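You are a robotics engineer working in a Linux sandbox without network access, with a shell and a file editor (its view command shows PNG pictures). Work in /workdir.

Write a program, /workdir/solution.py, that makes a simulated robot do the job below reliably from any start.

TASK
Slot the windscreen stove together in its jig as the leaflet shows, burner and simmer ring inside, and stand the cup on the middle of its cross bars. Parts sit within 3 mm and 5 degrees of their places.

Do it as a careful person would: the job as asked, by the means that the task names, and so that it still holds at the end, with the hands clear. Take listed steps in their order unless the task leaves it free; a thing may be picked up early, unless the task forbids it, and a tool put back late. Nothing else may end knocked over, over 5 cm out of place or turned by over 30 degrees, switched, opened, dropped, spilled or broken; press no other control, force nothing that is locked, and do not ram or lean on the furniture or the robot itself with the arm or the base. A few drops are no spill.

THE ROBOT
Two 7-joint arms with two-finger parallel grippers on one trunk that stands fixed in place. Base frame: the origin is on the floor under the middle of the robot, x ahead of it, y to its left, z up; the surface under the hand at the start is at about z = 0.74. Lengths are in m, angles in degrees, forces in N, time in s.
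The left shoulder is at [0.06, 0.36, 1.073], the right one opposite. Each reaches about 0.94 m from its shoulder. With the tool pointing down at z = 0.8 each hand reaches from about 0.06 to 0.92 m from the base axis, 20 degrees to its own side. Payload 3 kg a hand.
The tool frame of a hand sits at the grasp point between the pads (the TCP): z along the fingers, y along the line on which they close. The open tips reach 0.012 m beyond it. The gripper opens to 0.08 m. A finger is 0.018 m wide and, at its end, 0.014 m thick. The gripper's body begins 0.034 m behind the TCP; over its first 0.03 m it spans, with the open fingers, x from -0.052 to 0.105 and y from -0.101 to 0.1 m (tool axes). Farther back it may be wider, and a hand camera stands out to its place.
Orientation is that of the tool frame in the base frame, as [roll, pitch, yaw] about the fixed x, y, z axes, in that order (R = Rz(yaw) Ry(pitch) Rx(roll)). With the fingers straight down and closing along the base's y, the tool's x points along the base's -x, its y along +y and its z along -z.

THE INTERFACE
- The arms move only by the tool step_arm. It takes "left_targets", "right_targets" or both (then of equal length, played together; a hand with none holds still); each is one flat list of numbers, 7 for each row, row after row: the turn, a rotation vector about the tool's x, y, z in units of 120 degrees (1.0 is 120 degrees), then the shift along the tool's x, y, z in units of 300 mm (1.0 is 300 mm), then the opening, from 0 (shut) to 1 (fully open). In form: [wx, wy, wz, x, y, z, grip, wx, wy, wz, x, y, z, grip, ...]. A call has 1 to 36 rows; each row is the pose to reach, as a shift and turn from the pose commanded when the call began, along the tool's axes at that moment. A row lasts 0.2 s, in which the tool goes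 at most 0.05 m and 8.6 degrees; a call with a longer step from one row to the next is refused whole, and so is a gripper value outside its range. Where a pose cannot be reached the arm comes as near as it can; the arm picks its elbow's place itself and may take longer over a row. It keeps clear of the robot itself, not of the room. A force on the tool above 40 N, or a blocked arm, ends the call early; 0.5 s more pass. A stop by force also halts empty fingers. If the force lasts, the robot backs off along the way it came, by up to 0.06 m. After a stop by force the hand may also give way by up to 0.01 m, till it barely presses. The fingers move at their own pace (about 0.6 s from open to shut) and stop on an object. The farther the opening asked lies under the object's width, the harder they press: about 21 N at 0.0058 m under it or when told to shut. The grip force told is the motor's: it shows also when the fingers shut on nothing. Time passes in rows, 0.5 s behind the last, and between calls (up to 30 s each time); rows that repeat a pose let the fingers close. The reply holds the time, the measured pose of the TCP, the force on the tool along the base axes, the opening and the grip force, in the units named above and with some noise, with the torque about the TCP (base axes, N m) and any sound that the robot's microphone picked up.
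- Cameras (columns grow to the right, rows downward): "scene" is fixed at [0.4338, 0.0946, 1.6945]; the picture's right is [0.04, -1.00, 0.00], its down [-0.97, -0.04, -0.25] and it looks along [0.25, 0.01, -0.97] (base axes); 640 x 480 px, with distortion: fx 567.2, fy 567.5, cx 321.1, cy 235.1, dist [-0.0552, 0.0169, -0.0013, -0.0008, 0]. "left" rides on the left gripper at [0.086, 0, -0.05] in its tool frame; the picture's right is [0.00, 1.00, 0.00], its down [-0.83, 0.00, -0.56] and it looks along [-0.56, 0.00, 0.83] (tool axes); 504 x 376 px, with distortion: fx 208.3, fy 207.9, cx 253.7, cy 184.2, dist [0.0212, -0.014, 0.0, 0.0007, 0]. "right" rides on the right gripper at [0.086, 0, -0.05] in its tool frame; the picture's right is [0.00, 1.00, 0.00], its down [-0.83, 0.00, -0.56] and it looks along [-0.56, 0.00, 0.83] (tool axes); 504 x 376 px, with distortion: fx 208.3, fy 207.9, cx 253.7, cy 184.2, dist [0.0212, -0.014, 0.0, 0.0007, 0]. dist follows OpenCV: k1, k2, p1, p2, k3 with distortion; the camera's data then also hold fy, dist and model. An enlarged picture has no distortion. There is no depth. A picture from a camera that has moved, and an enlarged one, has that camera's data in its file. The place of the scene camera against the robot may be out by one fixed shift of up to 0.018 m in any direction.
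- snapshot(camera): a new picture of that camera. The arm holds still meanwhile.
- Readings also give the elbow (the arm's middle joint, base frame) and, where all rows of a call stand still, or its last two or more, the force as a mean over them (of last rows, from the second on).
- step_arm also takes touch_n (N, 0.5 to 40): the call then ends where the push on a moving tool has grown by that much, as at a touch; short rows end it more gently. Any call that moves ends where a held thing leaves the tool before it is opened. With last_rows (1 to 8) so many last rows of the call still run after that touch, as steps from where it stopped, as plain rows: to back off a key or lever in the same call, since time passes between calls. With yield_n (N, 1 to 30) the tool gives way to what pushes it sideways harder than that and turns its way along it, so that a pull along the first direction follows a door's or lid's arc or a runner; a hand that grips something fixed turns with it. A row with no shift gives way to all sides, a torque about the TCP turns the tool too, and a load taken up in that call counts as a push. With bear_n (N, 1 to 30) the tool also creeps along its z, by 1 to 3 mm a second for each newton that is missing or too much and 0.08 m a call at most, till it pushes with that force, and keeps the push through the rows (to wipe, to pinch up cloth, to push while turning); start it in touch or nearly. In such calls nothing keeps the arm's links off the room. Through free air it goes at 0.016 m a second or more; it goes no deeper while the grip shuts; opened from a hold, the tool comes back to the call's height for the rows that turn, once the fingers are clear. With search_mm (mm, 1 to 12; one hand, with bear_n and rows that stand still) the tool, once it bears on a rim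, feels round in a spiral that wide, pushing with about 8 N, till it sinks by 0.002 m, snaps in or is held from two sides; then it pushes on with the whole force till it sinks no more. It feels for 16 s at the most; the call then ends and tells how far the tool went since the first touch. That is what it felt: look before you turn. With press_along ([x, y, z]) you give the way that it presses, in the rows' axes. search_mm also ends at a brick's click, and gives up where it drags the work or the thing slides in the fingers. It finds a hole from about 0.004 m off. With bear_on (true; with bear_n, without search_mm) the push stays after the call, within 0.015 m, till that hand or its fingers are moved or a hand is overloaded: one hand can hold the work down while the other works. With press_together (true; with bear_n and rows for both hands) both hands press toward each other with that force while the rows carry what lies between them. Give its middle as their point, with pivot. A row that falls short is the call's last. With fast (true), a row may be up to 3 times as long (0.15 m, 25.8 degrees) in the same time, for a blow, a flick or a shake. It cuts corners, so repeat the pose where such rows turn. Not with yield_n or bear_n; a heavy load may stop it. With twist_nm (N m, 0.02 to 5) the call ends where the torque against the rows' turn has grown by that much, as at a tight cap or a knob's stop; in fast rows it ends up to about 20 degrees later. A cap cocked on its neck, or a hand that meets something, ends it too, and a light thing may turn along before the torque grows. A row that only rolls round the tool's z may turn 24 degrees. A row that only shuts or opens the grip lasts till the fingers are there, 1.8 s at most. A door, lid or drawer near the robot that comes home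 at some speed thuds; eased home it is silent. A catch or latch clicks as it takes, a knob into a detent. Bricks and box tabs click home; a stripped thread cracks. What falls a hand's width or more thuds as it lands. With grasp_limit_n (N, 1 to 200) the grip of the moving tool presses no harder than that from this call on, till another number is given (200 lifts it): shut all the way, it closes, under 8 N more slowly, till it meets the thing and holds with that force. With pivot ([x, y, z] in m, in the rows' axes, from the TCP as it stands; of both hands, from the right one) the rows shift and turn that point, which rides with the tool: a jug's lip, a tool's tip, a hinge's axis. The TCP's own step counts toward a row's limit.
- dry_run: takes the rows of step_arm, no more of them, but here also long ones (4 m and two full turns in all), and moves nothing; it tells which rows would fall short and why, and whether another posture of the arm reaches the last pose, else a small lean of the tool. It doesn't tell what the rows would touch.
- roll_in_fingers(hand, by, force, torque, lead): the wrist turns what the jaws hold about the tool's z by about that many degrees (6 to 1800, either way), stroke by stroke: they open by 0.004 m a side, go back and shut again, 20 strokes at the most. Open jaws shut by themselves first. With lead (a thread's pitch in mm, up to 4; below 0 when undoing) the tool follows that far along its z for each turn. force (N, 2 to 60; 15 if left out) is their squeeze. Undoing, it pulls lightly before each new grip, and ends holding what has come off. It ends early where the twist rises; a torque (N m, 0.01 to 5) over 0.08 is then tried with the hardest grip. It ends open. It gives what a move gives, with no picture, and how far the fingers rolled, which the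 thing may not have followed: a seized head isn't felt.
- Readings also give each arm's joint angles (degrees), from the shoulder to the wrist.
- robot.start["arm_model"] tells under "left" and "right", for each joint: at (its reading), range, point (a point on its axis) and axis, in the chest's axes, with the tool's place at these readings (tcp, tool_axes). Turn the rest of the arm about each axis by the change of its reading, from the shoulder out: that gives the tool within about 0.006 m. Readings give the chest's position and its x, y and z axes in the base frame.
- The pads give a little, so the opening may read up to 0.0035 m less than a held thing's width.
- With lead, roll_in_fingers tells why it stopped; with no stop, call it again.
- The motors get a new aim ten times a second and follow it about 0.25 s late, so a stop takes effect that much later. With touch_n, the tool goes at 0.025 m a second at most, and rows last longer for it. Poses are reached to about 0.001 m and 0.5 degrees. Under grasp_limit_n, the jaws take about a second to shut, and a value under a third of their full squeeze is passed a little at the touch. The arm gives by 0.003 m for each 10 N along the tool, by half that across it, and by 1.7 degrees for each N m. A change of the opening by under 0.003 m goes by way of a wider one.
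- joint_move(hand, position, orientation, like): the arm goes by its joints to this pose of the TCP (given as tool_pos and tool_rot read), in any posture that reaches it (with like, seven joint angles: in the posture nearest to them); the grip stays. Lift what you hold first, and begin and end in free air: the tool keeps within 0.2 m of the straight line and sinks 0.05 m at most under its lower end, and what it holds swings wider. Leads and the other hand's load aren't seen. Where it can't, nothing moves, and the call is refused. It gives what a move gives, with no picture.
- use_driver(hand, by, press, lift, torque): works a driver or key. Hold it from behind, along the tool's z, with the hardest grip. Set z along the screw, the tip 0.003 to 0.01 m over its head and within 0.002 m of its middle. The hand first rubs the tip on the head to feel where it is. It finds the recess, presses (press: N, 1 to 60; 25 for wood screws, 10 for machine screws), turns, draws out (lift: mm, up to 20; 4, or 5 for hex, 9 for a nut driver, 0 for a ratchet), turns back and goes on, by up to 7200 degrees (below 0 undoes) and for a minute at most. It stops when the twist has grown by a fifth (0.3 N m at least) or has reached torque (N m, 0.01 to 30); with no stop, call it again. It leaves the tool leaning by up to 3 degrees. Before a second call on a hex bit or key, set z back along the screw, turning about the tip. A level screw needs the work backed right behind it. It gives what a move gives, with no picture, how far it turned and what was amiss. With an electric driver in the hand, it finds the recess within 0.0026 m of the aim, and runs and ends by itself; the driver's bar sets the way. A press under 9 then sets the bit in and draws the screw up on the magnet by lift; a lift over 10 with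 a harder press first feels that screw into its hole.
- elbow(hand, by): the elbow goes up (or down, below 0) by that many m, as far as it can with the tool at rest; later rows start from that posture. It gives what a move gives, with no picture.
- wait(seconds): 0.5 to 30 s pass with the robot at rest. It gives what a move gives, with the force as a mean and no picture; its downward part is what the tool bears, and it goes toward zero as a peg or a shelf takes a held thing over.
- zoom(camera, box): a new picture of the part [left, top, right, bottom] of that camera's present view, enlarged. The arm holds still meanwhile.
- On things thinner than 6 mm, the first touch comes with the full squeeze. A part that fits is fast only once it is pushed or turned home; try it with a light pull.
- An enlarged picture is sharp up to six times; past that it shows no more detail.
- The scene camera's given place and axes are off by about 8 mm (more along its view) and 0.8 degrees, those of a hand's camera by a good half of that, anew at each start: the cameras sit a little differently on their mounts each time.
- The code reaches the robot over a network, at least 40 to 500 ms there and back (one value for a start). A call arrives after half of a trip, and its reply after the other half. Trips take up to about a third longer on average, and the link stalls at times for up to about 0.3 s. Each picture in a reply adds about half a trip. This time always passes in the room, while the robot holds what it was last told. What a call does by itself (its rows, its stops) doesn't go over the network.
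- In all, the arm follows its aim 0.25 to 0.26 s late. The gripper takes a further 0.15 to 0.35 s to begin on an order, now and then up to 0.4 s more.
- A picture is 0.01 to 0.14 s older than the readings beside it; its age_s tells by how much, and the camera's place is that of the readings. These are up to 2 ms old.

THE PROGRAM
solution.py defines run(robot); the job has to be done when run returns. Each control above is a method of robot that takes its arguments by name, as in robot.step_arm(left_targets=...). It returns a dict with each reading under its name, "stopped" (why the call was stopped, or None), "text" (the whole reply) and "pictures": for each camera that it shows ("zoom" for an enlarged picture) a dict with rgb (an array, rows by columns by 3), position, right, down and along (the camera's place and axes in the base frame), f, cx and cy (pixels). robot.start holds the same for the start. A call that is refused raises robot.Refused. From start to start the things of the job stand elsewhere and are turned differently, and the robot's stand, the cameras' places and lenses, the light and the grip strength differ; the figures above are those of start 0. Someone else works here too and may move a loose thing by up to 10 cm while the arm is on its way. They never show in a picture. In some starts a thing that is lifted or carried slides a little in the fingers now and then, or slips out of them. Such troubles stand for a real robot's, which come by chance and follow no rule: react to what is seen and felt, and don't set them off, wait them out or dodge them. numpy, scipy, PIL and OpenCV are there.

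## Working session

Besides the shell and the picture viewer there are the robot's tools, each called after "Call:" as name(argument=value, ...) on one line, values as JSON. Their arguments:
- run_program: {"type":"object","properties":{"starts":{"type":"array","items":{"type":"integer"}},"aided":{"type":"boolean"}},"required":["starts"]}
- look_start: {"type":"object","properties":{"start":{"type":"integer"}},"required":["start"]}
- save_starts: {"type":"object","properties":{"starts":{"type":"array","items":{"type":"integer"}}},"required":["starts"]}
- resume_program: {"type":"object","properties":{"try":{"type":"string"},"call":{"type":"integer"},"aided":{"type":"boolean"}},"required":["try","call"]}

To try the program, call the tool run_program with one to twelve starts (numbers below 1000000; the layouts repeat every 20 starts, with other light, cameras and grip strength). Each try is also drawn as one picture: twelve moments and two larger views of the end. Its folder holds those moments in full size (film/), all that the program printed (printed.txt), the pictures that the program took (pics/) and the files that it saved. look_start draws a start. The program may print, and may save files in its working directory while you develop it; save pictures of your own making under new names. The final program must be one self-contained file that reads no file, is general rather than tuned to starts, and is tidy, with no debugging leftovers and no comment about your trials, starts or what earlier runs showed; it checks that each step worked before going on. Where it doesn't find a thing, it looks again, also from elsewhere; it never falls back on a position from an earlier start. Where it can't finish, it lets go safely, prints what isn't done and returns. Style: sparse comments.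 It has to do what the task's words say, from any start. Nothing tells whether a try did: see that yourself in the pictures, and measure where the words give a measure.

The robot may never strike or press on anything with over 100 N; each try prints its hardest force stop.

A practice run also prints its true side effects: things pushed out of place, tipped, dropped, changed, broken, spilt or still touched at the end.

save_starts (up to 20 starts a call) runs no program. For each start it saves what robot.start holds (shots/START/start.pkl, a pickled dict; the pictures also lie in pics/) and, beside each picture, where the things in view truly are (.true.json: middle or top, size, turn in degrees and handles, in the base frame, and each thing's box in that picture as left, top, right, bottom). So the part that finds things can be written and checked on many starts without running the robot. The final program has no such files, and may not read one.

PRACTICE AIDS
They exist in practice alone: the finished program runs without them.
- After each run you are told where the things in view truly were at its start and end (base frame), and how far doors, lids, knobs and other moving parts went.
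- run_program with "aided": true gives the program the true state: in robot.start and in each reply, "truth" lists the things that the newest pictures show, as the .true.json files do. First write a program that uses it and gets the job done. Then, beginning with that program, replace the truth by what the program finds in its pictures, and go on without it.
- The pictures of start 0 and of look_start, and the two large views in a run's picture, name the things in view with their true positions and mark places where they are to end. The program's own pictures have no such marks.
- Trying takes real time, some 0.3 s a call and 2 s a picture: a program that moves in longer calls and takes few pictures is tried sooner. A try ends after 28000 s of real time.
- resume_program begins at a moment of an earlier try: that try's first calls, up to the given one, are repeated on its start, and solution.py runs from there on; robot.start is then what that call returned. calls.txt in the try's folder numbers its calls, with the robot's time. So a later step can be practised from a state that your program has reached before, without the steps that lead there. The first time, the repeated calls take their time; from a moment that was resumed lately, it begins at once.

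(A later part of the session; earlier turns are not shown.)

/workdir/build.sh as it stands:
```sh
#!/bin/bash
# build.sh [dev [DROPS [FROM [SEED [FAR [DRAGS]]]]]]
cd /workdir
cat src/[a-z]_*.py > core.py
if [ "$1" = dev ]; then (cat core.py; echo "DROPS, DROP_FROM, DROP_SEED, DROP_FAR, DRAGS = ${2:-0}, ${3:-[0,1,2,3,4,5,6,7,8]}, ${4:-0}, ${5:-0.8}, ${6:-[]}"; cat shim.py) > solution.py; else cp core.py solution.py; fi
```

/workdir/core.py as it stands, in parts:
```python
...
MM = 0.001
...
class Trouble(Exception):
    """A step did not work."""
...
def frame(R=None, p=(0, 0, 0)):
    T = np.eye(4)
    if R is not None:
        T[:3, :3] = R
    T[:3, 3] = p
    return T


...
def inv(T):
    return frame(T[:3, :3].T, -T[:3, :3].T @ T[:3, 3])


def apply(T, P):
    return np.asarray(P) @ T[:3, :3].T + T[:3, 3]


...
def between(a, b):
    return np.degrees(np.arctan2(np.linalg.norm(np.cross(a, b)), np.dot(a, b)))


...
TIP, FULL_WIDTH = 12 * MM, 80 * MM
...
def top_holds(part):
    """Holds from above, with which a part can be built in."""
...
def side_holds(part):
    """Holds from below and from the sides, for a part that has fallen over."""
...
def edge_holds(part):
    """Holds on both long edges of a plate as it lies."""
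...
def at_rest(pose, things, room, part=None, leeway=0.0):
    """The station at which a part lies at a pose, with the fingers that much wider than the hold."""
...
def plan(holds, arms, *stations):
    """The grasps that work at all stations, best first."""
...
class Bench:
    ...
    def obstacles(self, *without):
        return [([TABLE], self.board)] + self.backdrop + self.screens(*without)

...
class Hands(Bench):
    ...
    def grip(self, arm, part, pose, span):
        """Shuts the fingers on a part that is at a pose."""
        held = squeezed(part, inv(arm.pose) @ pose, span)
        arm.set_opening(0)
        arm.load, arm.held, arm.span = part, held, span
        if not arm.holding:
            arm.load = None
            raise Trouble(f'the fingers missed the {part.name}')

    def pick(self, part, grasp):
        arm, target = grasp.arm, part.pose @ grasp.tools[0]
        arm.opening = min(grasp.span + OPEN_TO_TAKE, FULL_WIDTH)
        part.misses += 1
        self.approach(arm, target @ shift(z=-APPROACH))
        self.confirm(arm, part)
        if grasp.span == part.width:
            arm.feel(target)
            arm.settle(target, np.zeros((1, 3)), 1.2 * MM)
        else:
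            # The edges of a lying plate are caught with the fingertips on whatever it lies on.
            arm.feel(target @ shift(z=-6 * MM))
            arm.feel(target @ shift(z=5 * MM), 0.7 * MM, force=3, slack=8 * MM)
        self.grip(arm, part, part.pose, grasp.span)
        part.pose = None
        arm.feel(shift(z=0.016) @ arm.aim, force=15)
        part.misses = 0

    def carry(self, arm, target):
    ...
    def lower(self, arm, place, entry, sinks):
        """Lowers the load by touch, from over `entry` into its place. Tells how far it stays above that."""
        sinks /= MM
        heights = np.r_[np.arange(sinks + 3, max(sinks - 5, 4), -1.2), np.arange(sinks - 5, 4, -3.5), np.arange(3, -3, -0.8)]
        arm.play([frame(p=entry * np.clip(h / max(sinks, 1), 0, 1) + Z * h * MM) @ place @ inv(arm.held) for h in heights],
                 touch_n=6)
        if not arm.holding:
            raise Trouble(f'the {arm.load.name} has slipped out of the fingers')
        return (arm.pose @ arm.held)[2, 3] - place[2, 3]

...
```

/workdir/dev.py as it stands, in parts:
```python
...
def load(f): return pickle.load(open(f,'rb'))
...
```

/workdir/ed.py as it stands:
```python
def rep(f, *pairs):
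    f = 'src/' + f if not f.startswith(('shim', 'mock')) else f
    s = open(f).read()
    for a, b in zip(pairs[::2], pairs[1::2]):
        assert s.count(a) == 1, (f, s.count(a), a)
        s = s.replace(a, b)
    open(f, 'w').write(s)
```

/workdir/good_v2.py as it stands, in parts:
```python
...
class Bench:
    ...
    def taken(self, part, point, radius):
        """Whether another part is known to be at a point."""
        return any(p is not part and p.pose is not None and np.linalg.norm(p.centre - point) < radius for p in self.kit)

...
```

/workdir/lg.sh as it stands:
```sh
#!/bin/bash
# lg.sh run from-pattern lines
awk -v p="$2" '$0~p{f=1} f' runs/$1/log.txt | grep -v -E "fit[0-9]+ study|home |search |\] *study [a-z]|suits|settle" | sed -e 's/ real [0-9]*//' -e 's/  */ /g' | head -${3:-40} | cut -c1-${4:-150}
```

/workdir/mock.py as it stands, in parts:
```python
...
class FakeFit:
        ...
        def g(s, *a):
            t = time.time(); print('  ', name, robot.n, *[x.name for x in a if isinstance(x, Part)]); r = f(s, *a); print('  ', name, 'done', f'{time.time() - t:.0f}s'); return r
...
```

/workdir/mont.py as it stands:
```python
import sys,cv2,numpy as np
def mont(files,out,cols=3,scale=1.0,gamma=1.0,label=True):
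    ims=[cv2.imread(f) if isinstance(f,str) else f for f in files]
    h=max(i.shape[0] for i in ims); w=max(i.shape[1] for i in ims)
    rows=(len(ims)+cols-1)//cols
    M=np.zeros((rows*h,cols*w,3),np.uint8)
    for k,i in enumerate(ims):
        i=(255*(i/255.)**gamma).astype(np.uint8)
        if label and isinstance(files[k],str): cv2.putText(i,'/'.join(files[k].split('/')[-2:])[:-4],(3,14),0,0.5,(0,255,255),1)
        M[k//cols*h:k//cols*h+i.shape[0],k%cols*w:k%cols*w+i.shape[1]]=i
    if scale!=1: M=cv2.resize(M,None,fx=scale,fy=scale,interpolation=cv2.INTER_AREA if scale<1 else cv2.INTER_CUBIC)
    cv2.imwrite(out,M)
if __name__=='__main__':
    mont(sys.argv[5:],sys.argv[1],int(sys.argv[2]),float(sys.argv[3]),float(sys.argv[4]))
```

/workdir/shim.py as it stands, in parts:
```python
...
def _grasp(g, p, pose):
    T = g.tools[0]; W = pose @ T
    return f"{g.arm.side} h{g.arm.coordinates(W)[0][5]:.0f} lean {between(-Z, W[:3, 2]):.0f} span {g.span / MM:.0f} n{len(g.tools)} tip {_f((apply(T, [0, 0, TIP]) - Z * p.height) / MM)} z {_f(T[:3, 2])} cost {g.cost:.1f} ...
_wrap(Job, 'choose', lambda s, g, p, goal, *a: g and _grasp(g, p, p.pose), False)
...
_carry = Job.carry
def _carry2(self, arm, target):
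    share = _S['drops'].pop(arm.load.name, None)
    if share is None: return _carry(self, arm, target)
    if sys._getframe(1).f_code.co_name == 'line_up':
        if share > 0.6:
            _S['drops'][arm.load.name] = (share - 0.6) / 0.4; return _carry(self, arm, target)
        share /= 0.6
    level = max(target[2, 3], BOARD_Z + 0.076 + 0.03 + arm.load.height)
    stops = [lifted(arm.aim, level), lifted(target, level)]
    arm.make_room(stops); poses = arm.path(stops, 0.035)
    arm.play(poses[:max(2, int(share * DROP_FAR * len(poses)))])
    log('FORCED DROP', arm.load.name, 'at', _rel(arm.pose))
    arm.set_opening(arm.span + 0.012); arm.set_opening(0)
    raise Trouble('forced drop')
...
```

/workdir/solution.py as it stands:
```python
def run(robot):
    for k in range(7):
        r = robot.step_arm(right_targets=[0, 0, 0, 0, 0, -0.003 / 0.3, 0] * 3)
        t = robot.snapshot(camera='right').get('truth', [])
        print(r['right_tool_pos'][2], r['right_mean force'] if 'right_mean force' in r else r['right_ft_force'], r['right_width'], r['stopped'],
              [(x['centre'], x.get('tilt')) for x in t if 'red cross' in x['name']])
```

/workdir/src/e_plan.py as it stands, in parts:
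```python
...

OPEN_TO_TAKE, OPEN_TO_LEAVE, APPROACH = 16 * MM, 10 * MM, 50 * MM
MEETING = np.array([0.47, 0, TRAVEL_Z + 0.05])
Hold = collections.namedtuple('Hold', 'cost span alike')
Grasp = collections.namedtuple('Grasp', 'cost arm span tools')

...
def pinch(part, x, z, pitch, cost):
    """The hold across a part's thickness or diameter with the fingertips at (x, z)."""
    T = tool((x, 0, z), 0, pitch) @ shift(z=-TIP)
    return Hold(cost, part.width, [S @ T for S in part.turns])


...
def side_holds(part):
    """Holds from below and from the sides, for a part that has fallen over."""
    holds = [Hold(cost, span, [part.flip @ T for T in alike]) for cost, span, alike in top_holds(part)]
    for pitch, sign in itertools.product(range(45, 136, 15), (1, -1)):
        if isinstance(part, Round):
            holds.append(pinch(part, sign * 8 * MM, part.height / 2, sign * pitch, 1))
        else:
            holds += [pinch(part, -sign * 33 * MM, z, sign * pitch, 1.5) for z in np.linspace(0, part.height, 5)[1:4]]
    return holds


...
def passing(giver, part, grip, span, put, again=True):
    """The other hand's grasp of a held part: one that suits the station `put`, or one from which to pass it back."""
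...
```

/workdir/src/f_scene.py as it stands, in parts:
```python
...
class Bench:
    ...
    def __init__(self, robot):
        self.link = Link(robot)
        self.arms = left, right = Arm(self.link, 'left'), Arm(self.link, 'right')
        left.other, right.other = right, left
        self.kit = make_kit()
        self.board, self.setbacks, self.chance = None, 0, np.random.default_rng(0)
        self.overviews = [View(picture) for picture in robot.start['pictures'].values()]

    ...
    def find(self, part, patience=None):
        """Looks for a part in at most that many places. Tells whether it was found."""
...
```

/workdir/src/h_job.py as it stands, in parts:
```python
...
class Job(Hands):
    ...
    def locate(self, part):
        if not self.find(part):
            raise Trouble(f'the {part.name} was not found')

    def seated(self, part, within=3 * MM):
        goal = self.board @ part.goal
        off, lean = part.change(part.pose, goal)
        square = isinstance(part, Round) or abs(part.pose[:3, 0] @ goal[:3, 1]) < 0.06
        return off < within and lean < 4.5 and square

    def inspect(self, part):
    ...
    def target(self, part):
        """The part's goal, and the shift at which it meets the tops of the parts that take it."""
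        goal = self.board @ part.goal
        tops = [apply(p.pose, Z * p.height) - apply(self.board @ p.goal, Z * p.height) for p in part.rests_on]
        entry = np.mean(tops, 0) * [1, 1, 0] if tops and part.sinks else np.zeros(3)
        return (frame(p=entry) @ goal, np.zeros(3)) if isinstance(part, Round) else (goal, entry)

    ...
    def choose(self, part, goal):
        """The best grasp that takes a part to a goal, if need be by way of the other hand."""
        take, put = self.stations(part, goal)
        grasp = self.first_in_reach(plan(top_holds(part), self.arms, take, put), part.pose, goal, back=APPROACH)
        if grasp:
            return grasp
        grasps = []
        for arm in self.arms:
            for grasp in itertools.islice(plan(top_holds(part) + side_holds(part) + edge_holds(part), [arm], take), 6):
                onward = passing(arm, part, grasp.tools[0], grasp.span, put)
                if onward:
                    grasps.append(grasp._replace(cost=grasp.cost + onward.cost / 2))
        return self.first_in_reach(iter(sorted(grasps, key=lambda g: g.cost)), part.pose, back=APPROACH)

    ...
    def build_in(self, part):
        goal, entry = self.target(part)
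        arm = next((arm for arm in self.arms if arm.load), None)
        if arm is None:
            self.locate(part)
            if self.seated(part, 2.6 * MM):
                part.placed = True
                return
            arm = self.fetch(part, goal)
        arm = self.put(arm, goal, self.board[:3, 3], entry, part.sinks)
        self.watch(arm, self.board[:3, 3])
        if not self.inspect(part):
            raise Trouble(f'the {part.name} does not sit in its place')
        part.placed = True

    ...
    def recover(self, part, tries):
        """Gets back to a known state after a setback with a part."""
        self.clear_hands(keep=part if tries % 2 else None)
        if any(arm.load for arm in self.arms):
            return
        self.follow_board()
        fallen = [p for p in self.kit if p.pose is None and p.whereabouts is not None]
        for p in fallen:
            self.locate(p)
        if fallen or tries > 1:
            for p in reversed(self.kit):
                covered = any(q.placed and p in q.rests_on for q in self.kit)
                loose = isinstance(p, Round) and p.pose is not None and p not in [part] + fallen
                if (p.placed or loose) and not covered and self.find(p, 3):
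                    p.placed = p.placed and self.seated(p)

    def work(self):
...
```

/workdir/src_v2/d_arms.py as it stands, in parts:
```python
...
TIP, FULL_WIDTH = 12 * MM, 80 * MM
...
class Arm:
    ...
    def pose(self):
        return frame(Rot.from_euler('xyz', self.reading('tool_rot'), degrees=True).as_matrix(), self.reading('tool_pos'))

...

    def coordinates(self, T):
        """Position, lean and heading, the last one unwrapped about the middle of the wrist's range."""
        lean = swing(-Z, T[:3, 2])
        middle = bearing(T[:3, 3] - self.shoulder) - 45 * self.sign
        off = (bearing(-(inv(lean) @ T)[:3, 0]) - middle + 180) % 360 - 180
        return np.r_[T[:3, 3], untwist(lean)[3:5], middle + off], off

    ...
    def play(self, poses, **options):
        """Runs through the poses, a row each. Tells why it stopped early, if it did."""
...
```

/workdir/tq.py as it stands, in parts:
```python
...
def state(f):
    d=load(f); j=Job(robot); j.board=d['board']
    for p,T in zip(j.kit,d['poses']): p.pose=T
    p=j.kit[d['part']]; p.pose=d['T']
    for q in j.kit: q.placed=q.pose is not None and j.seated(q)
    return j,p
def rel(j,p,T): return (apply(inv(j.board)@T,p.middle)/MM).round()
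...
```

```bash
cd /workdir && ./build.sh && cmp solution.py good_v3.py && for s in 55 56; do ./lg.sh 022_start$s FORCED 70 150 | grep -E "FORCED|TRUTH|choose|TROUBLE|study|drag" | head -14; echo; done; cat tq.py
```

```text
[191] FORCED DROP brass cross bar at [15.9 -41.7 129.3 -99.6 149.7 0.0]
[192] TRUTH blue jet burner [-1.1 -0.1 17.9] 0 13.0
[192] TRUTH brass simmer ring [-1.1 0.9 27.9] 0 134.0
[192] TRUTH silver side wall [3.0 -47.1 34.9] 2 0.0
[192] TRUTH silver side wall [2.9 45.9 34.9] 0 0.0
[192] TRUTH black end wall [-44.1 -0.2 34.9] 2 -90.0
[192] TRUTH black end wall [48.9 -0.1 34.9] 2 90.0
[192] TRUTH brass cross bar [7.9 -23.1 45.9] 64 23.0
[193] TROUBLE forced drop [0.08, 0.0]
[209] study -> [7.9 -23.0 46.4 -30.1 -73.8 -118.6]
[213] study -> [7.6 -23.5 46.1 -29.6 -74.0 -118.3]
[217] study -> [-46.1 -137.9 31.6 -0.0 0.1 22.0]
[221] study -> [49.5 0.2 35.0 -1.5 -1.5 89.7]
[225] study -> [-43.7 -0.3 34.9 -1.5 1.5 -90.3]

[214] FORCED DROP brass cross bar at [9.0 -29.1 131.1 109.4 -142.9 0.2]
[215] TRUTH brass simmer ring [-1.9 0.0 28.2] 0 67.0
[215] TRUTH silver side wall [2.0 46.0 35.2] 0 1.0
[215] TRUTH black end wall [-45.0 0.0 35.2] 1 -91.0
[215] TRUTH black end wall [47.0 1.0 35.2] 2 89.0
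[215] TRUTH brass cross bar [19.0 -3.0 43.2] 63 60.0
[216] TROUBLE forced drop [0.0799, 0.0]
[228] study -> False
[234] study -> False
[240] study -> False
[246] study -> False
[252] study -> [19.6 -3.9 41.4 -3.2 -72.9 -87.5]
[256] study -> [18.9 -2.7 42.2 -3.7 -70.9 -88.9]
[261] study -> [106.9 29.9 31.2 0.0 0.5 -67.3]

"""state of a logged fit as a Job:  state(run, fitfile)"""
import sys,time
_a=sys.argv; sys.argv=['x','18']
from mock import *
sys.argv=_a
def state(f):
    d=load(f); j=Job(robot); j.board=d['board']
    for p,T in zip(j.kit,d['poses']): p.pose=T
    p=j.kit[d['part']]; p.pose=d['T']
    for q in j.kit: q.placed=q.pose is not None and j.seated(q)
    return j,p
def rel(j,p,T): return (apply(inv(j.board)@T,p.middle)/MM).round()
if __name__=='__main__':
    j,p=state(sys.argv[1]); print(p.name,rel(j,p,p.pose),[(q.name,rel(j,q,q.pose)) for q in j.kit if q.pose is not None and isinstance(q,Round)])
    t=time.time(); g=j.choose(p,j.board@p.goal); print('choose',g and g.cost,time.time()-t)
    t=time.time(); C=j.clearings(p); print(len(C),time.time()-t,[rel(j,p,T).tolist() for T in C[:40:4]])
    things=j.obstacles(p); t=time.time()
    print([round(g.cost,1) for g in itertools.islice(plan(presses(p),j.arms,at_rest(p.pose,things,0)),10)],time.time()-t)
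```

```bash
cd /workdir && for s in 55 56; do grep -E "fit[0-9]+ study" runs/022_start$s/log.txt | awk -v s=$s 'f<3 && $1>"[209" && $0 ~ /mid \[(7|8|18|19)\./ {print s, $0; f++}' | sed 's/  */ /g' | cut -c1-130; ./lg.sh 022_start$s FORCED 200 130 | grep -E "build_in|choose|TROUBLE|drag" | sed -n '2,9p'; ls runs/022_start$s/f*.pkl | tr '\n' ' ' | sed 's/runs.022_start..\///g' | cut -c1-700 | tail -c 330; echo; done
```

```text
55 [209] fit55 study 0.81 m100 0.85/214 0.77/214 0.77/118 d [0.5 -0.6 0.5 3.5 -0.2 -0.7] mid [8.0 -22.9 46.3 109.5 44.2 -27.5]
55 [209] fit56 study 0.81 m102 0.87/215 0.77/213 0.75/119 d [0.1 -0.6 0.4 2.5 -0.0 -0.9] mid [7.9 -22.9 46.3 109.7 44.3 -27.7]
55 [209] fit59 study 0.92 m147 0.91/217 0.91/218 0.93/129 d [-0.4 -0.7 -0.5 -3.5 -0.2 0.8] mid [7.9 -23.0 46.4 -30.0 -73.9 -118.5]
[229] build_in second end wall t 366.3
[234] choose -> right h90 lean 0 span 2 n2 tip [0.0 0.0 -22.4] z [0.0 0.0 -1.0] cost 5.7
[277] TROUBLE the second end wall does not go in [0.08, 0.0017]
[281] build_in second end wall t 444.9
[319] TROUBLE the second end wall does not go in [0.08, 0.0017]
[356] build_in first side wall t 559.5
[361] choose -> right h-0 lean 8 span 2 n2 tip [29.0 0.0 -22.4] z [0.1 0.0 -1.0] cost 4.5
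[380] build_in second side wall t 594.6
51.pkl f052.pkl f053.pkl f054.pkl f055.pkl f063.pkl f065.pkl f066.pkl f067.pkl f068.pkl f069.pkl f070.pkl f071.pkl f072.pkl f073.pkl f074.pkl f075.pkl f076.pkl f077.pkl f078.pkl f079.pkl f080.pkl f081.pkl f082.pkl f083.pkl f084.pkl f085.pkl f086.pkl f087.pkl f088.pkl f089.pkl f090.pkl f091.pkl f092.pkl f093.pkl f094.pkl f103.pk

56 [234] fit71 study 0.33 m-80 0.15/219 0.28/170 0.57/221 d [-0.3 -1.7 1.1 4.1 -0.5 0.1] mid [19.8 6.2 50.0 75.0 68.8 -34.0]
56 [252] fit93 study 0.71 m67 0.75/198 0.74/224 0.59/225 d [2.3 3.7 -1.8 7.9 3.7 5.0] mid [19.4 -3.9 41.5 87.5 74.0 -3.5]
56 [252] fit94 study 0.72 m73 0.74/199 0.76/224 0.62/226 d [3.7 4.0 -1.9 7.1 3.7 5.2] mid [19.3 -4.1 41.7 87.4 74.0 -3.6]
[275] build_in brass cross bar t 566.5
[290] choose -> None
[290] drag brass cross bar t 601.0
[290] TROUBLE there is no way to take the brass cross bar [0.0799, 0.08]
[314] build_in brass cross bar t 652.4
[318] choose -> None
[318] drag brass cross bar t 659.0
[318] TROUBLE there is no way to take the brass cross bar [0.0799, 0.08]
55.pkl f056.pkl f057.pkl f058.pkl f059.pkl f060.pkl f061.pkl f062.pkl f063.pkl f071.pkl f077.pkl f085.pkl f093.pkl f101.pkl f103.pkl f104.pkl f105.pkl f110.pkl f111.pkl f120.pkl f124.pkl f126.pkl f127.pkl f128.pkl f129.pkl f130.pkl f131.pkl f132.pkl f133.pkl f134.pkl f143.pkl f148.pkl f149.pkl f150.pkl f151.pkl f152.pkl f153.pk
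```

```bash
cd /workdir && python3 mont.py tmp/m.png 1 0.55 1.0 runs/022_start55/f063.jpg runs/022_start56/f103.jpg && cat > tr.py <<'EOF'
from tq import *
for f in ('runs/022_start55/f063.pkl', 'runs/022_start56/f103.pkl'):
    j, p = state(f); print(p.name, rel(j, p, p.pose), (inv(j.board) @ p.pose)[:3, :3].round(2).tolist())
    print(' ends', [(apply(inv(j.board) @ p.pose, [x, 0, z]) / MM).round().tolist() for x in (-.057, .057) for z in (0, .024)])
    things = j.obstacles(p)
    for room, leeway in ((16, 0), (10, 1), (6, 2), (6, 4)):
        st = at_rest(p.pose, things, room * MM, p, leeway * MM)
        print(room, leeway, [(round(g.cost, 1), round(g.span / MM), round(between(-Z, (p.pose @ g.tools[0])[:3, 2]))) for g in itertools.islice(plan(top_holds(p) + side_holds(p) + edge_holds(p), j.arms, st), 5)])
EOF
OMP_NUM_THREADS=1 python3 tr.py
```

```text
brass cross bar [  8. -23.  46.] [[-0.72, 0.7, -0.01], [-0.31, -0.31, 0.9], [0.62, 0.65, 0.44]]
 ends [[49.0, -17.0, 5.0], [48.0, 5.0, 16.0], [-33.0, -52.0, 76.0], [-33.0, -30.0, 87.0]]
16 0 [(np.float64(9.8), 24, 29), (np.float64(10.5), 24, 29), (np.float64(11.5), 23, 17), (np.float64(12.4), 23, 17)]
10 1 [(np.float64(9.6), 24, 29), (np.float64(10.2), 24, 29), (np.float64(10.6), 23, 24), (np.float64(11.1), 23, 17), (np.float64(11.5), 23, 17)]
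6 2 [(np.float64(2.9), 2, 41), (np.float64(2.9), 2, 41), (np.float64(3.0), 2, 44), (np.float64(3.0), 2, 44), (np.float64(3.2), 2, 51)]
6 4 [(np.float64(2.3), 2, 41), (np.float64(2.3), 2, 41), (np.float64(2.4), 2, 44), (np.float64(2.4), 2, 44), (np.float64(2.4), 2, 41)]
cup [107.  30.  31.] [[0.39, 0.92, 0.01], [-0.92, 0.39, -0.0], [-0.01, -0.0, 1.0]]
 ends [[85.0, 83.0, 1.0], [85.0, 83.0, 25.0], [129.0, -22.0, -0.0], [129.0, -23.0, 24.0]]
16 0 [(np.float64(4.8), 59, 21), (np.float64(5.3), 59, 21), (np.float64(5.7), 59, 26), (np.float64(5.9), 59, 21), (np.float64(6.1), 59, 26)]
10 1 [(np.float64(4.7), 59, 21), (np.float64(5.4), 59, 21), (np.float64(5.4), 59, 26), (np.float64(5.6), 59, 26), (np.float64(5.8), 59, 21)]
6 2 [(np.float64(4.7), 59, 21), (np.float64(5.2), 59, 26), (np.float64(5.4), 59, 21), (np.float64(5.6), 59, 26), (np.float64(5.7), 59, 21)]
6 4 [(np.float64(4.0), 59, 21), (np.float64(4.2), 59, 26), (np.float64(4.3), 59, 21), (np.float64(4.7), 59, 26), (np.float64(4.9), 59, 31)]
```

View /workdir/tmp/m.png

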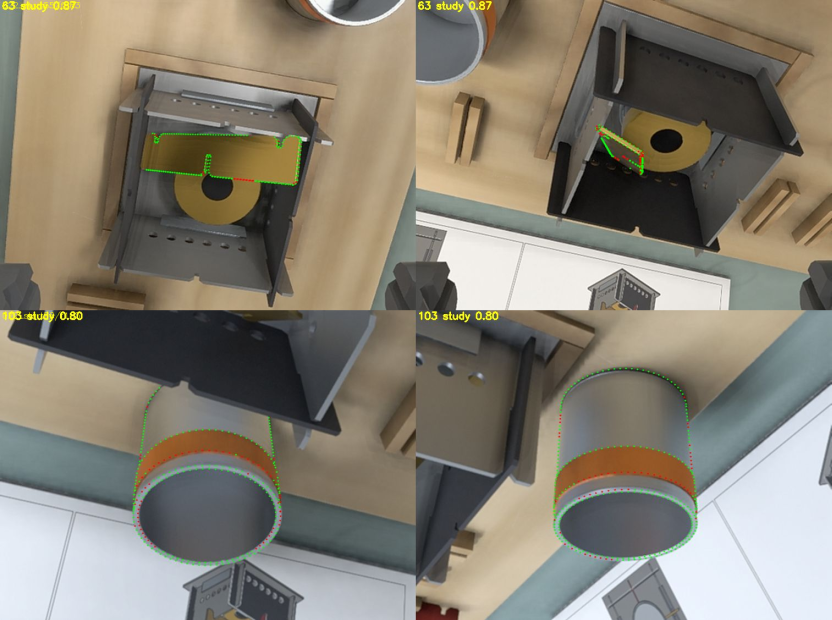

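```bash
cd /workdir && python3 - <<'EOF'
from ed import rep
rep('e_plan.py', '''            holds += [pinch(part, -sign * 33 * MM, z, sign * pitch, 1.5) for z in np.linspace(0, part.height, 5)[1:4]]
''', '''            holds += [pinch(part, -sign * x * MM, z, sign * pitch, cost)
                      for x, cost in ((33, 1.5), (45, 4)) for z in np.linspace(0, part.height, 5)[1:4]]
''')
EOF
./build.sh; cat > tr.py <<'EOF'
from tq import *
for f in sys.argv[1:]:
    j, p = state(f); print(p.name, rel(j, p, p.pose))
    if 'bar' not in p.name: continue
    print(' ends', [(apply(inv(j.board) @ p.pose, [x, 0, z]) / MM).round().tolist() for x in (-.057, .057) for z in (0, .024)])
    things = j.obstacles(p)
    for room, leeway in ((16, 0), (10, 1), (6, 2)):
        st = at_rest(p.pose, things, room * MM, p, leeway * MM)
        print(room, leeway, [(round(float(g.cost), 1), round(g.span / MM), round(between(-Z, (p.pose @ g.tools[0])[:3, 2])), round(apply(g.tools[0], [0, 0, TIP])[0] / MM)) for g in itertools.islice(plan(top_holds(p) + side_holds(p) + edge_holds(p), j.arms, st), 4)])
EOF
OMP_NUM_THREADS=1 python3 tr.py runs/022_start55/f063.pkl runs/022_start56/f101.pkl runs/022_start56/f120.pkl
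```

```text
brass cross bar [  8. -23.  46.]
 ends [[49.0, -17.0, 5.0], [48.0, 5.0, 16.0], [-33.0, -52.0, 76.0], [-33.0, -30.0, 87.0]]
16 0 [(9.8, 24, 29, 41), (10.5, 24, 29, 41), (11.5, 23, 17, 41), (12.4, 23, 17, 41)]
10 1 [(5.2, 2, 41, 45), (5.2, 2, 41, 45), (5.2, 2, 41, 45), (5.3, 2, 41, 45)]
6 2 [(2.9, 2, 41, 33), (2.9, 2, 41, 33), (3.0, 2, 44, 33), (3.0, 2, 44, 33)]
brass cross bar [19. -3. 42.]
 ends [[48.0, 28.0, 2.0], [35.0, 45.0, 13.0], [2.0, -50.0, 71.0], [-10.0, -33.0, 82.0]]
16 0 []
10 1 [(3.1, 2, 41, 33), (3.1, 2, 41, 33), (3.4, 2, 41, 33), (3.5, 2, 41, 33)]
6 2 [(2.6, 2, 41, 33), (2.6, 2, 41, 33), (2.9, 2, 41, 33), (3.0, 2, 41, 33)]
brass cross bar [19. -3. 42.]
 ends [[48.0, 28.0, 3.0], [35.0, 45.0, 13.0], [3.0, -51.0, 71.0], [-10.0, -34.0, 82.0]]
16 0 []
10 1 []
6 2 [(3.1, 2, 43, 33), (3.1, 2, 43, 33), (3.2, 2, 43, 33), (3.3, 2, 43, 33)]
```

```bash
cd /workdir && cp -r src src_v3 && python3 - <<'EOF'
from ed import rep
rep('e_plan.py', '''            holds += [pinch(part, -sign * x * MM, z, sign * pitch, cost)
                      for x, cost in ((33, 1.5), (45, 4)) for z in np.linspace(0, part.height, 5)[1:4]]
''', '''            holds += [pinch(part, -sign * 33 * MM, z, sign * pitch, 1.5) for z in np.linspace(0, part.height, 5)[1:4]]
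''',
"OPEN_TO_TAKE, OPEN_TO_LEAVE, APPROACH = 16 * MM, 10 * MM, 50 * MM", "OPEN_TO_TAKE, OPEN_TO_LEAVE, OPEN_NARROW, APPROACH = 16 * MM, 10 * MM, 6 * MM, 50 * MM",
"Grasp = collections.namedtuple('Grasp', 'cost arm span tools')", "Grasp = collections.namedtuple('Grasp', 'cost arm span tools room', defaults=[OPEN_TO_TAKE])")
rep('d_arms.py', '''    def coordinates(self, T):''', '''    def check_load(self):
        if not self.holding:
            raise Trouble(f'the {self.load.name} has slipped out of the fingers')

    def coordinates(self, T):''')
rep('g_hands.py', '''        arm.opening = min(grasp.span + OPEN_TO_TAKE, FULL_WIDTH)
        part.misses += 1''', '''        arm.opening = min(grasp.span + grasp.room, FULL_WIDTH)
        part.misses += 1''',
'''force=15)
        part.misses = 0''', '''force=15)
        part.misses = 0
        arm.check_load()''',
'''        if not arm.holding:
            raise Trouble(f'the {part.name} has slipped out of the fingers')
        views''', '''        arm.check_load()
        views''',
'''        arm.play([frame(p=entry * np.clip(h / max(sinks, 1), 0, 1) + Z * h * MM) @ place @ inv(arm.held) for h in heights],
                 touch_n=6)
        if not arm.holding:
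            raise Trouble(f'the {arm.load.name} has slipped out of the fingers')
''', '''        # Long slots are followed all the way; short ones draw the parts below into line only once they have taken.
        ramp = sinks if sinks > 30 else 3
        arm.play([frame(p=entry * np.clip(h / ramp, 0, 1) + Z * h * MM) @ place @ inv(arm.held) for h in heights], touch_n=6)
        arm.check_load()
''')
rep('f_scene.py', "self.board, self.setbacks, self.chance = None, 0, np.random.default_rng(0)",
    "self.board, self.setbacks, self.shaken, self.chance = None, 0, False, np.random.default_rng(0)")
rep('h_job.py', '''        return off < within and lean < 4.5 and square
''', '''        return off < within and abs(part.pose[2, 3] - goal[2, 3]) < 3 * MM and lean < 4.5 and square
''',
'''        grasps = []
        for arm in self.arms:
            for grasp in itertools.islice(plan(top_holds(part) + side_holds(part) + edge_holds(part), [arm], take), 6):
                onward = passing(arm, part, grasp.tools[0], grasp.span, put)
                if onward:
                    grasps.append(grasp._replace(cost=grasp.cost + onward.cost / 2))
''', '''        grasps, holds = [], top_holds(part) + side_holds(part)
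        ways = [(holds + edge_holds(part), take, OPEN_TO_TAKE, 0)]
        if isinstance(part, Plate):
            ways.append((holds, at_rest(part.pose, self.obstacles(part), OPEN_NARROW, part, 2 * MM), OPEN_NARROW, 4))
        for arm, (holds, take, room, risk) in itertools.product(self.arms, ways):
            for grasp in itertools.islice(plan(holds, [arm], take), 6):
                onward = passing(arm, part, grasp.tools[0], grasp.span, put)
                if onward:
                    grasps.append(grasp._replace(cost=grasp.cost + risk + onward.cost / 2, room=room))
''',
'''        goal, entry = self.target(part)
        arm = next((arm for arm in self.arms if arm.load), None)
        if arm is None:
''', '''        arm = next((arm for arm in self.arms if arm.load), None)
        if arm is None and self.shaken and part.sinks:
            for below in part.rests_on:
                self.find(below, 1)
        goal, entry = self.target(part)
        if arm is None:
''',
'''            self.locate(p)
        if fallen or tries > 1:''', '''            self.shaken = True
            self.locate(p)
        if fallen or tries > 1:''',
'''                    p.placed = p.placed and self.seated(p)
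''', '''                    # Slotted plates that have slid along the rails are drawn back by the next one.
                    drawn_back = isinstance(p, Plate) and p.rests_on and not all(q.placed for q in self.kit[:-1])
                    p.placed = p.placed and self.seated(p, 6 * MM if drawn_back else 3 * MM)
''')
rep('shim.py', '''    if sys._getframe(1).f_code.co_name == 'line_up':
        if share > 0.6:
            _S['drops'][arm.load.name] = (share - 0.6) / 0.4; return _carry(self, arm, target)
        share /= 0.6
''', '''    if DROP_FAR > 1: share = (0.72 + 0.28 * share) / DROP_FAR
''', '''cost {g.cost:.1f}"''', '''cost {g.cost:.1f} room {g.room / MM:.0f}"''')
EOF
./build.sh; cat > tr.py <<'EOF'
from tq import *
for f in sys.argv[1:]:
    j, p = state(f); t = time.time(); g = j.choose(p, j.board @ p.goal)
    print(p.name, rel(j, p, p.pose), g and (g.arm.side, round(float(g.cost), 1), g.span, g.room), round(time.time() - t, 1))
EOF
OMP_NUM_THREADS=1 python3 tr.py runs/022_start55/f063.pkl runs/022_start56/f101.pkl runs/022_start56/f120.pkl; OMP_NUM_THREADS=1 timeout 500 python3 mock.py 3 | tail -3; ./build.sh dev 1 "[6]" 7 2
```

```text
brass cross bar [  8. -23.  46.] ('right', 8.0, 0.002, 0.006) 20.0
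brass cross bar [19. -3. 42.] ('right', 7.7, 0.002, 0.006) 34.6
brass cross bar [19. -3. 42.] ('right', 8.1, 0.002, 0.006) 15.0
['3'] calls 144 pics 75 sim 310 real 30 off [0.4, 0.5, 0.2, 0.2, 0.1, 0.4, 0.5, 0.4, 0.3]
```

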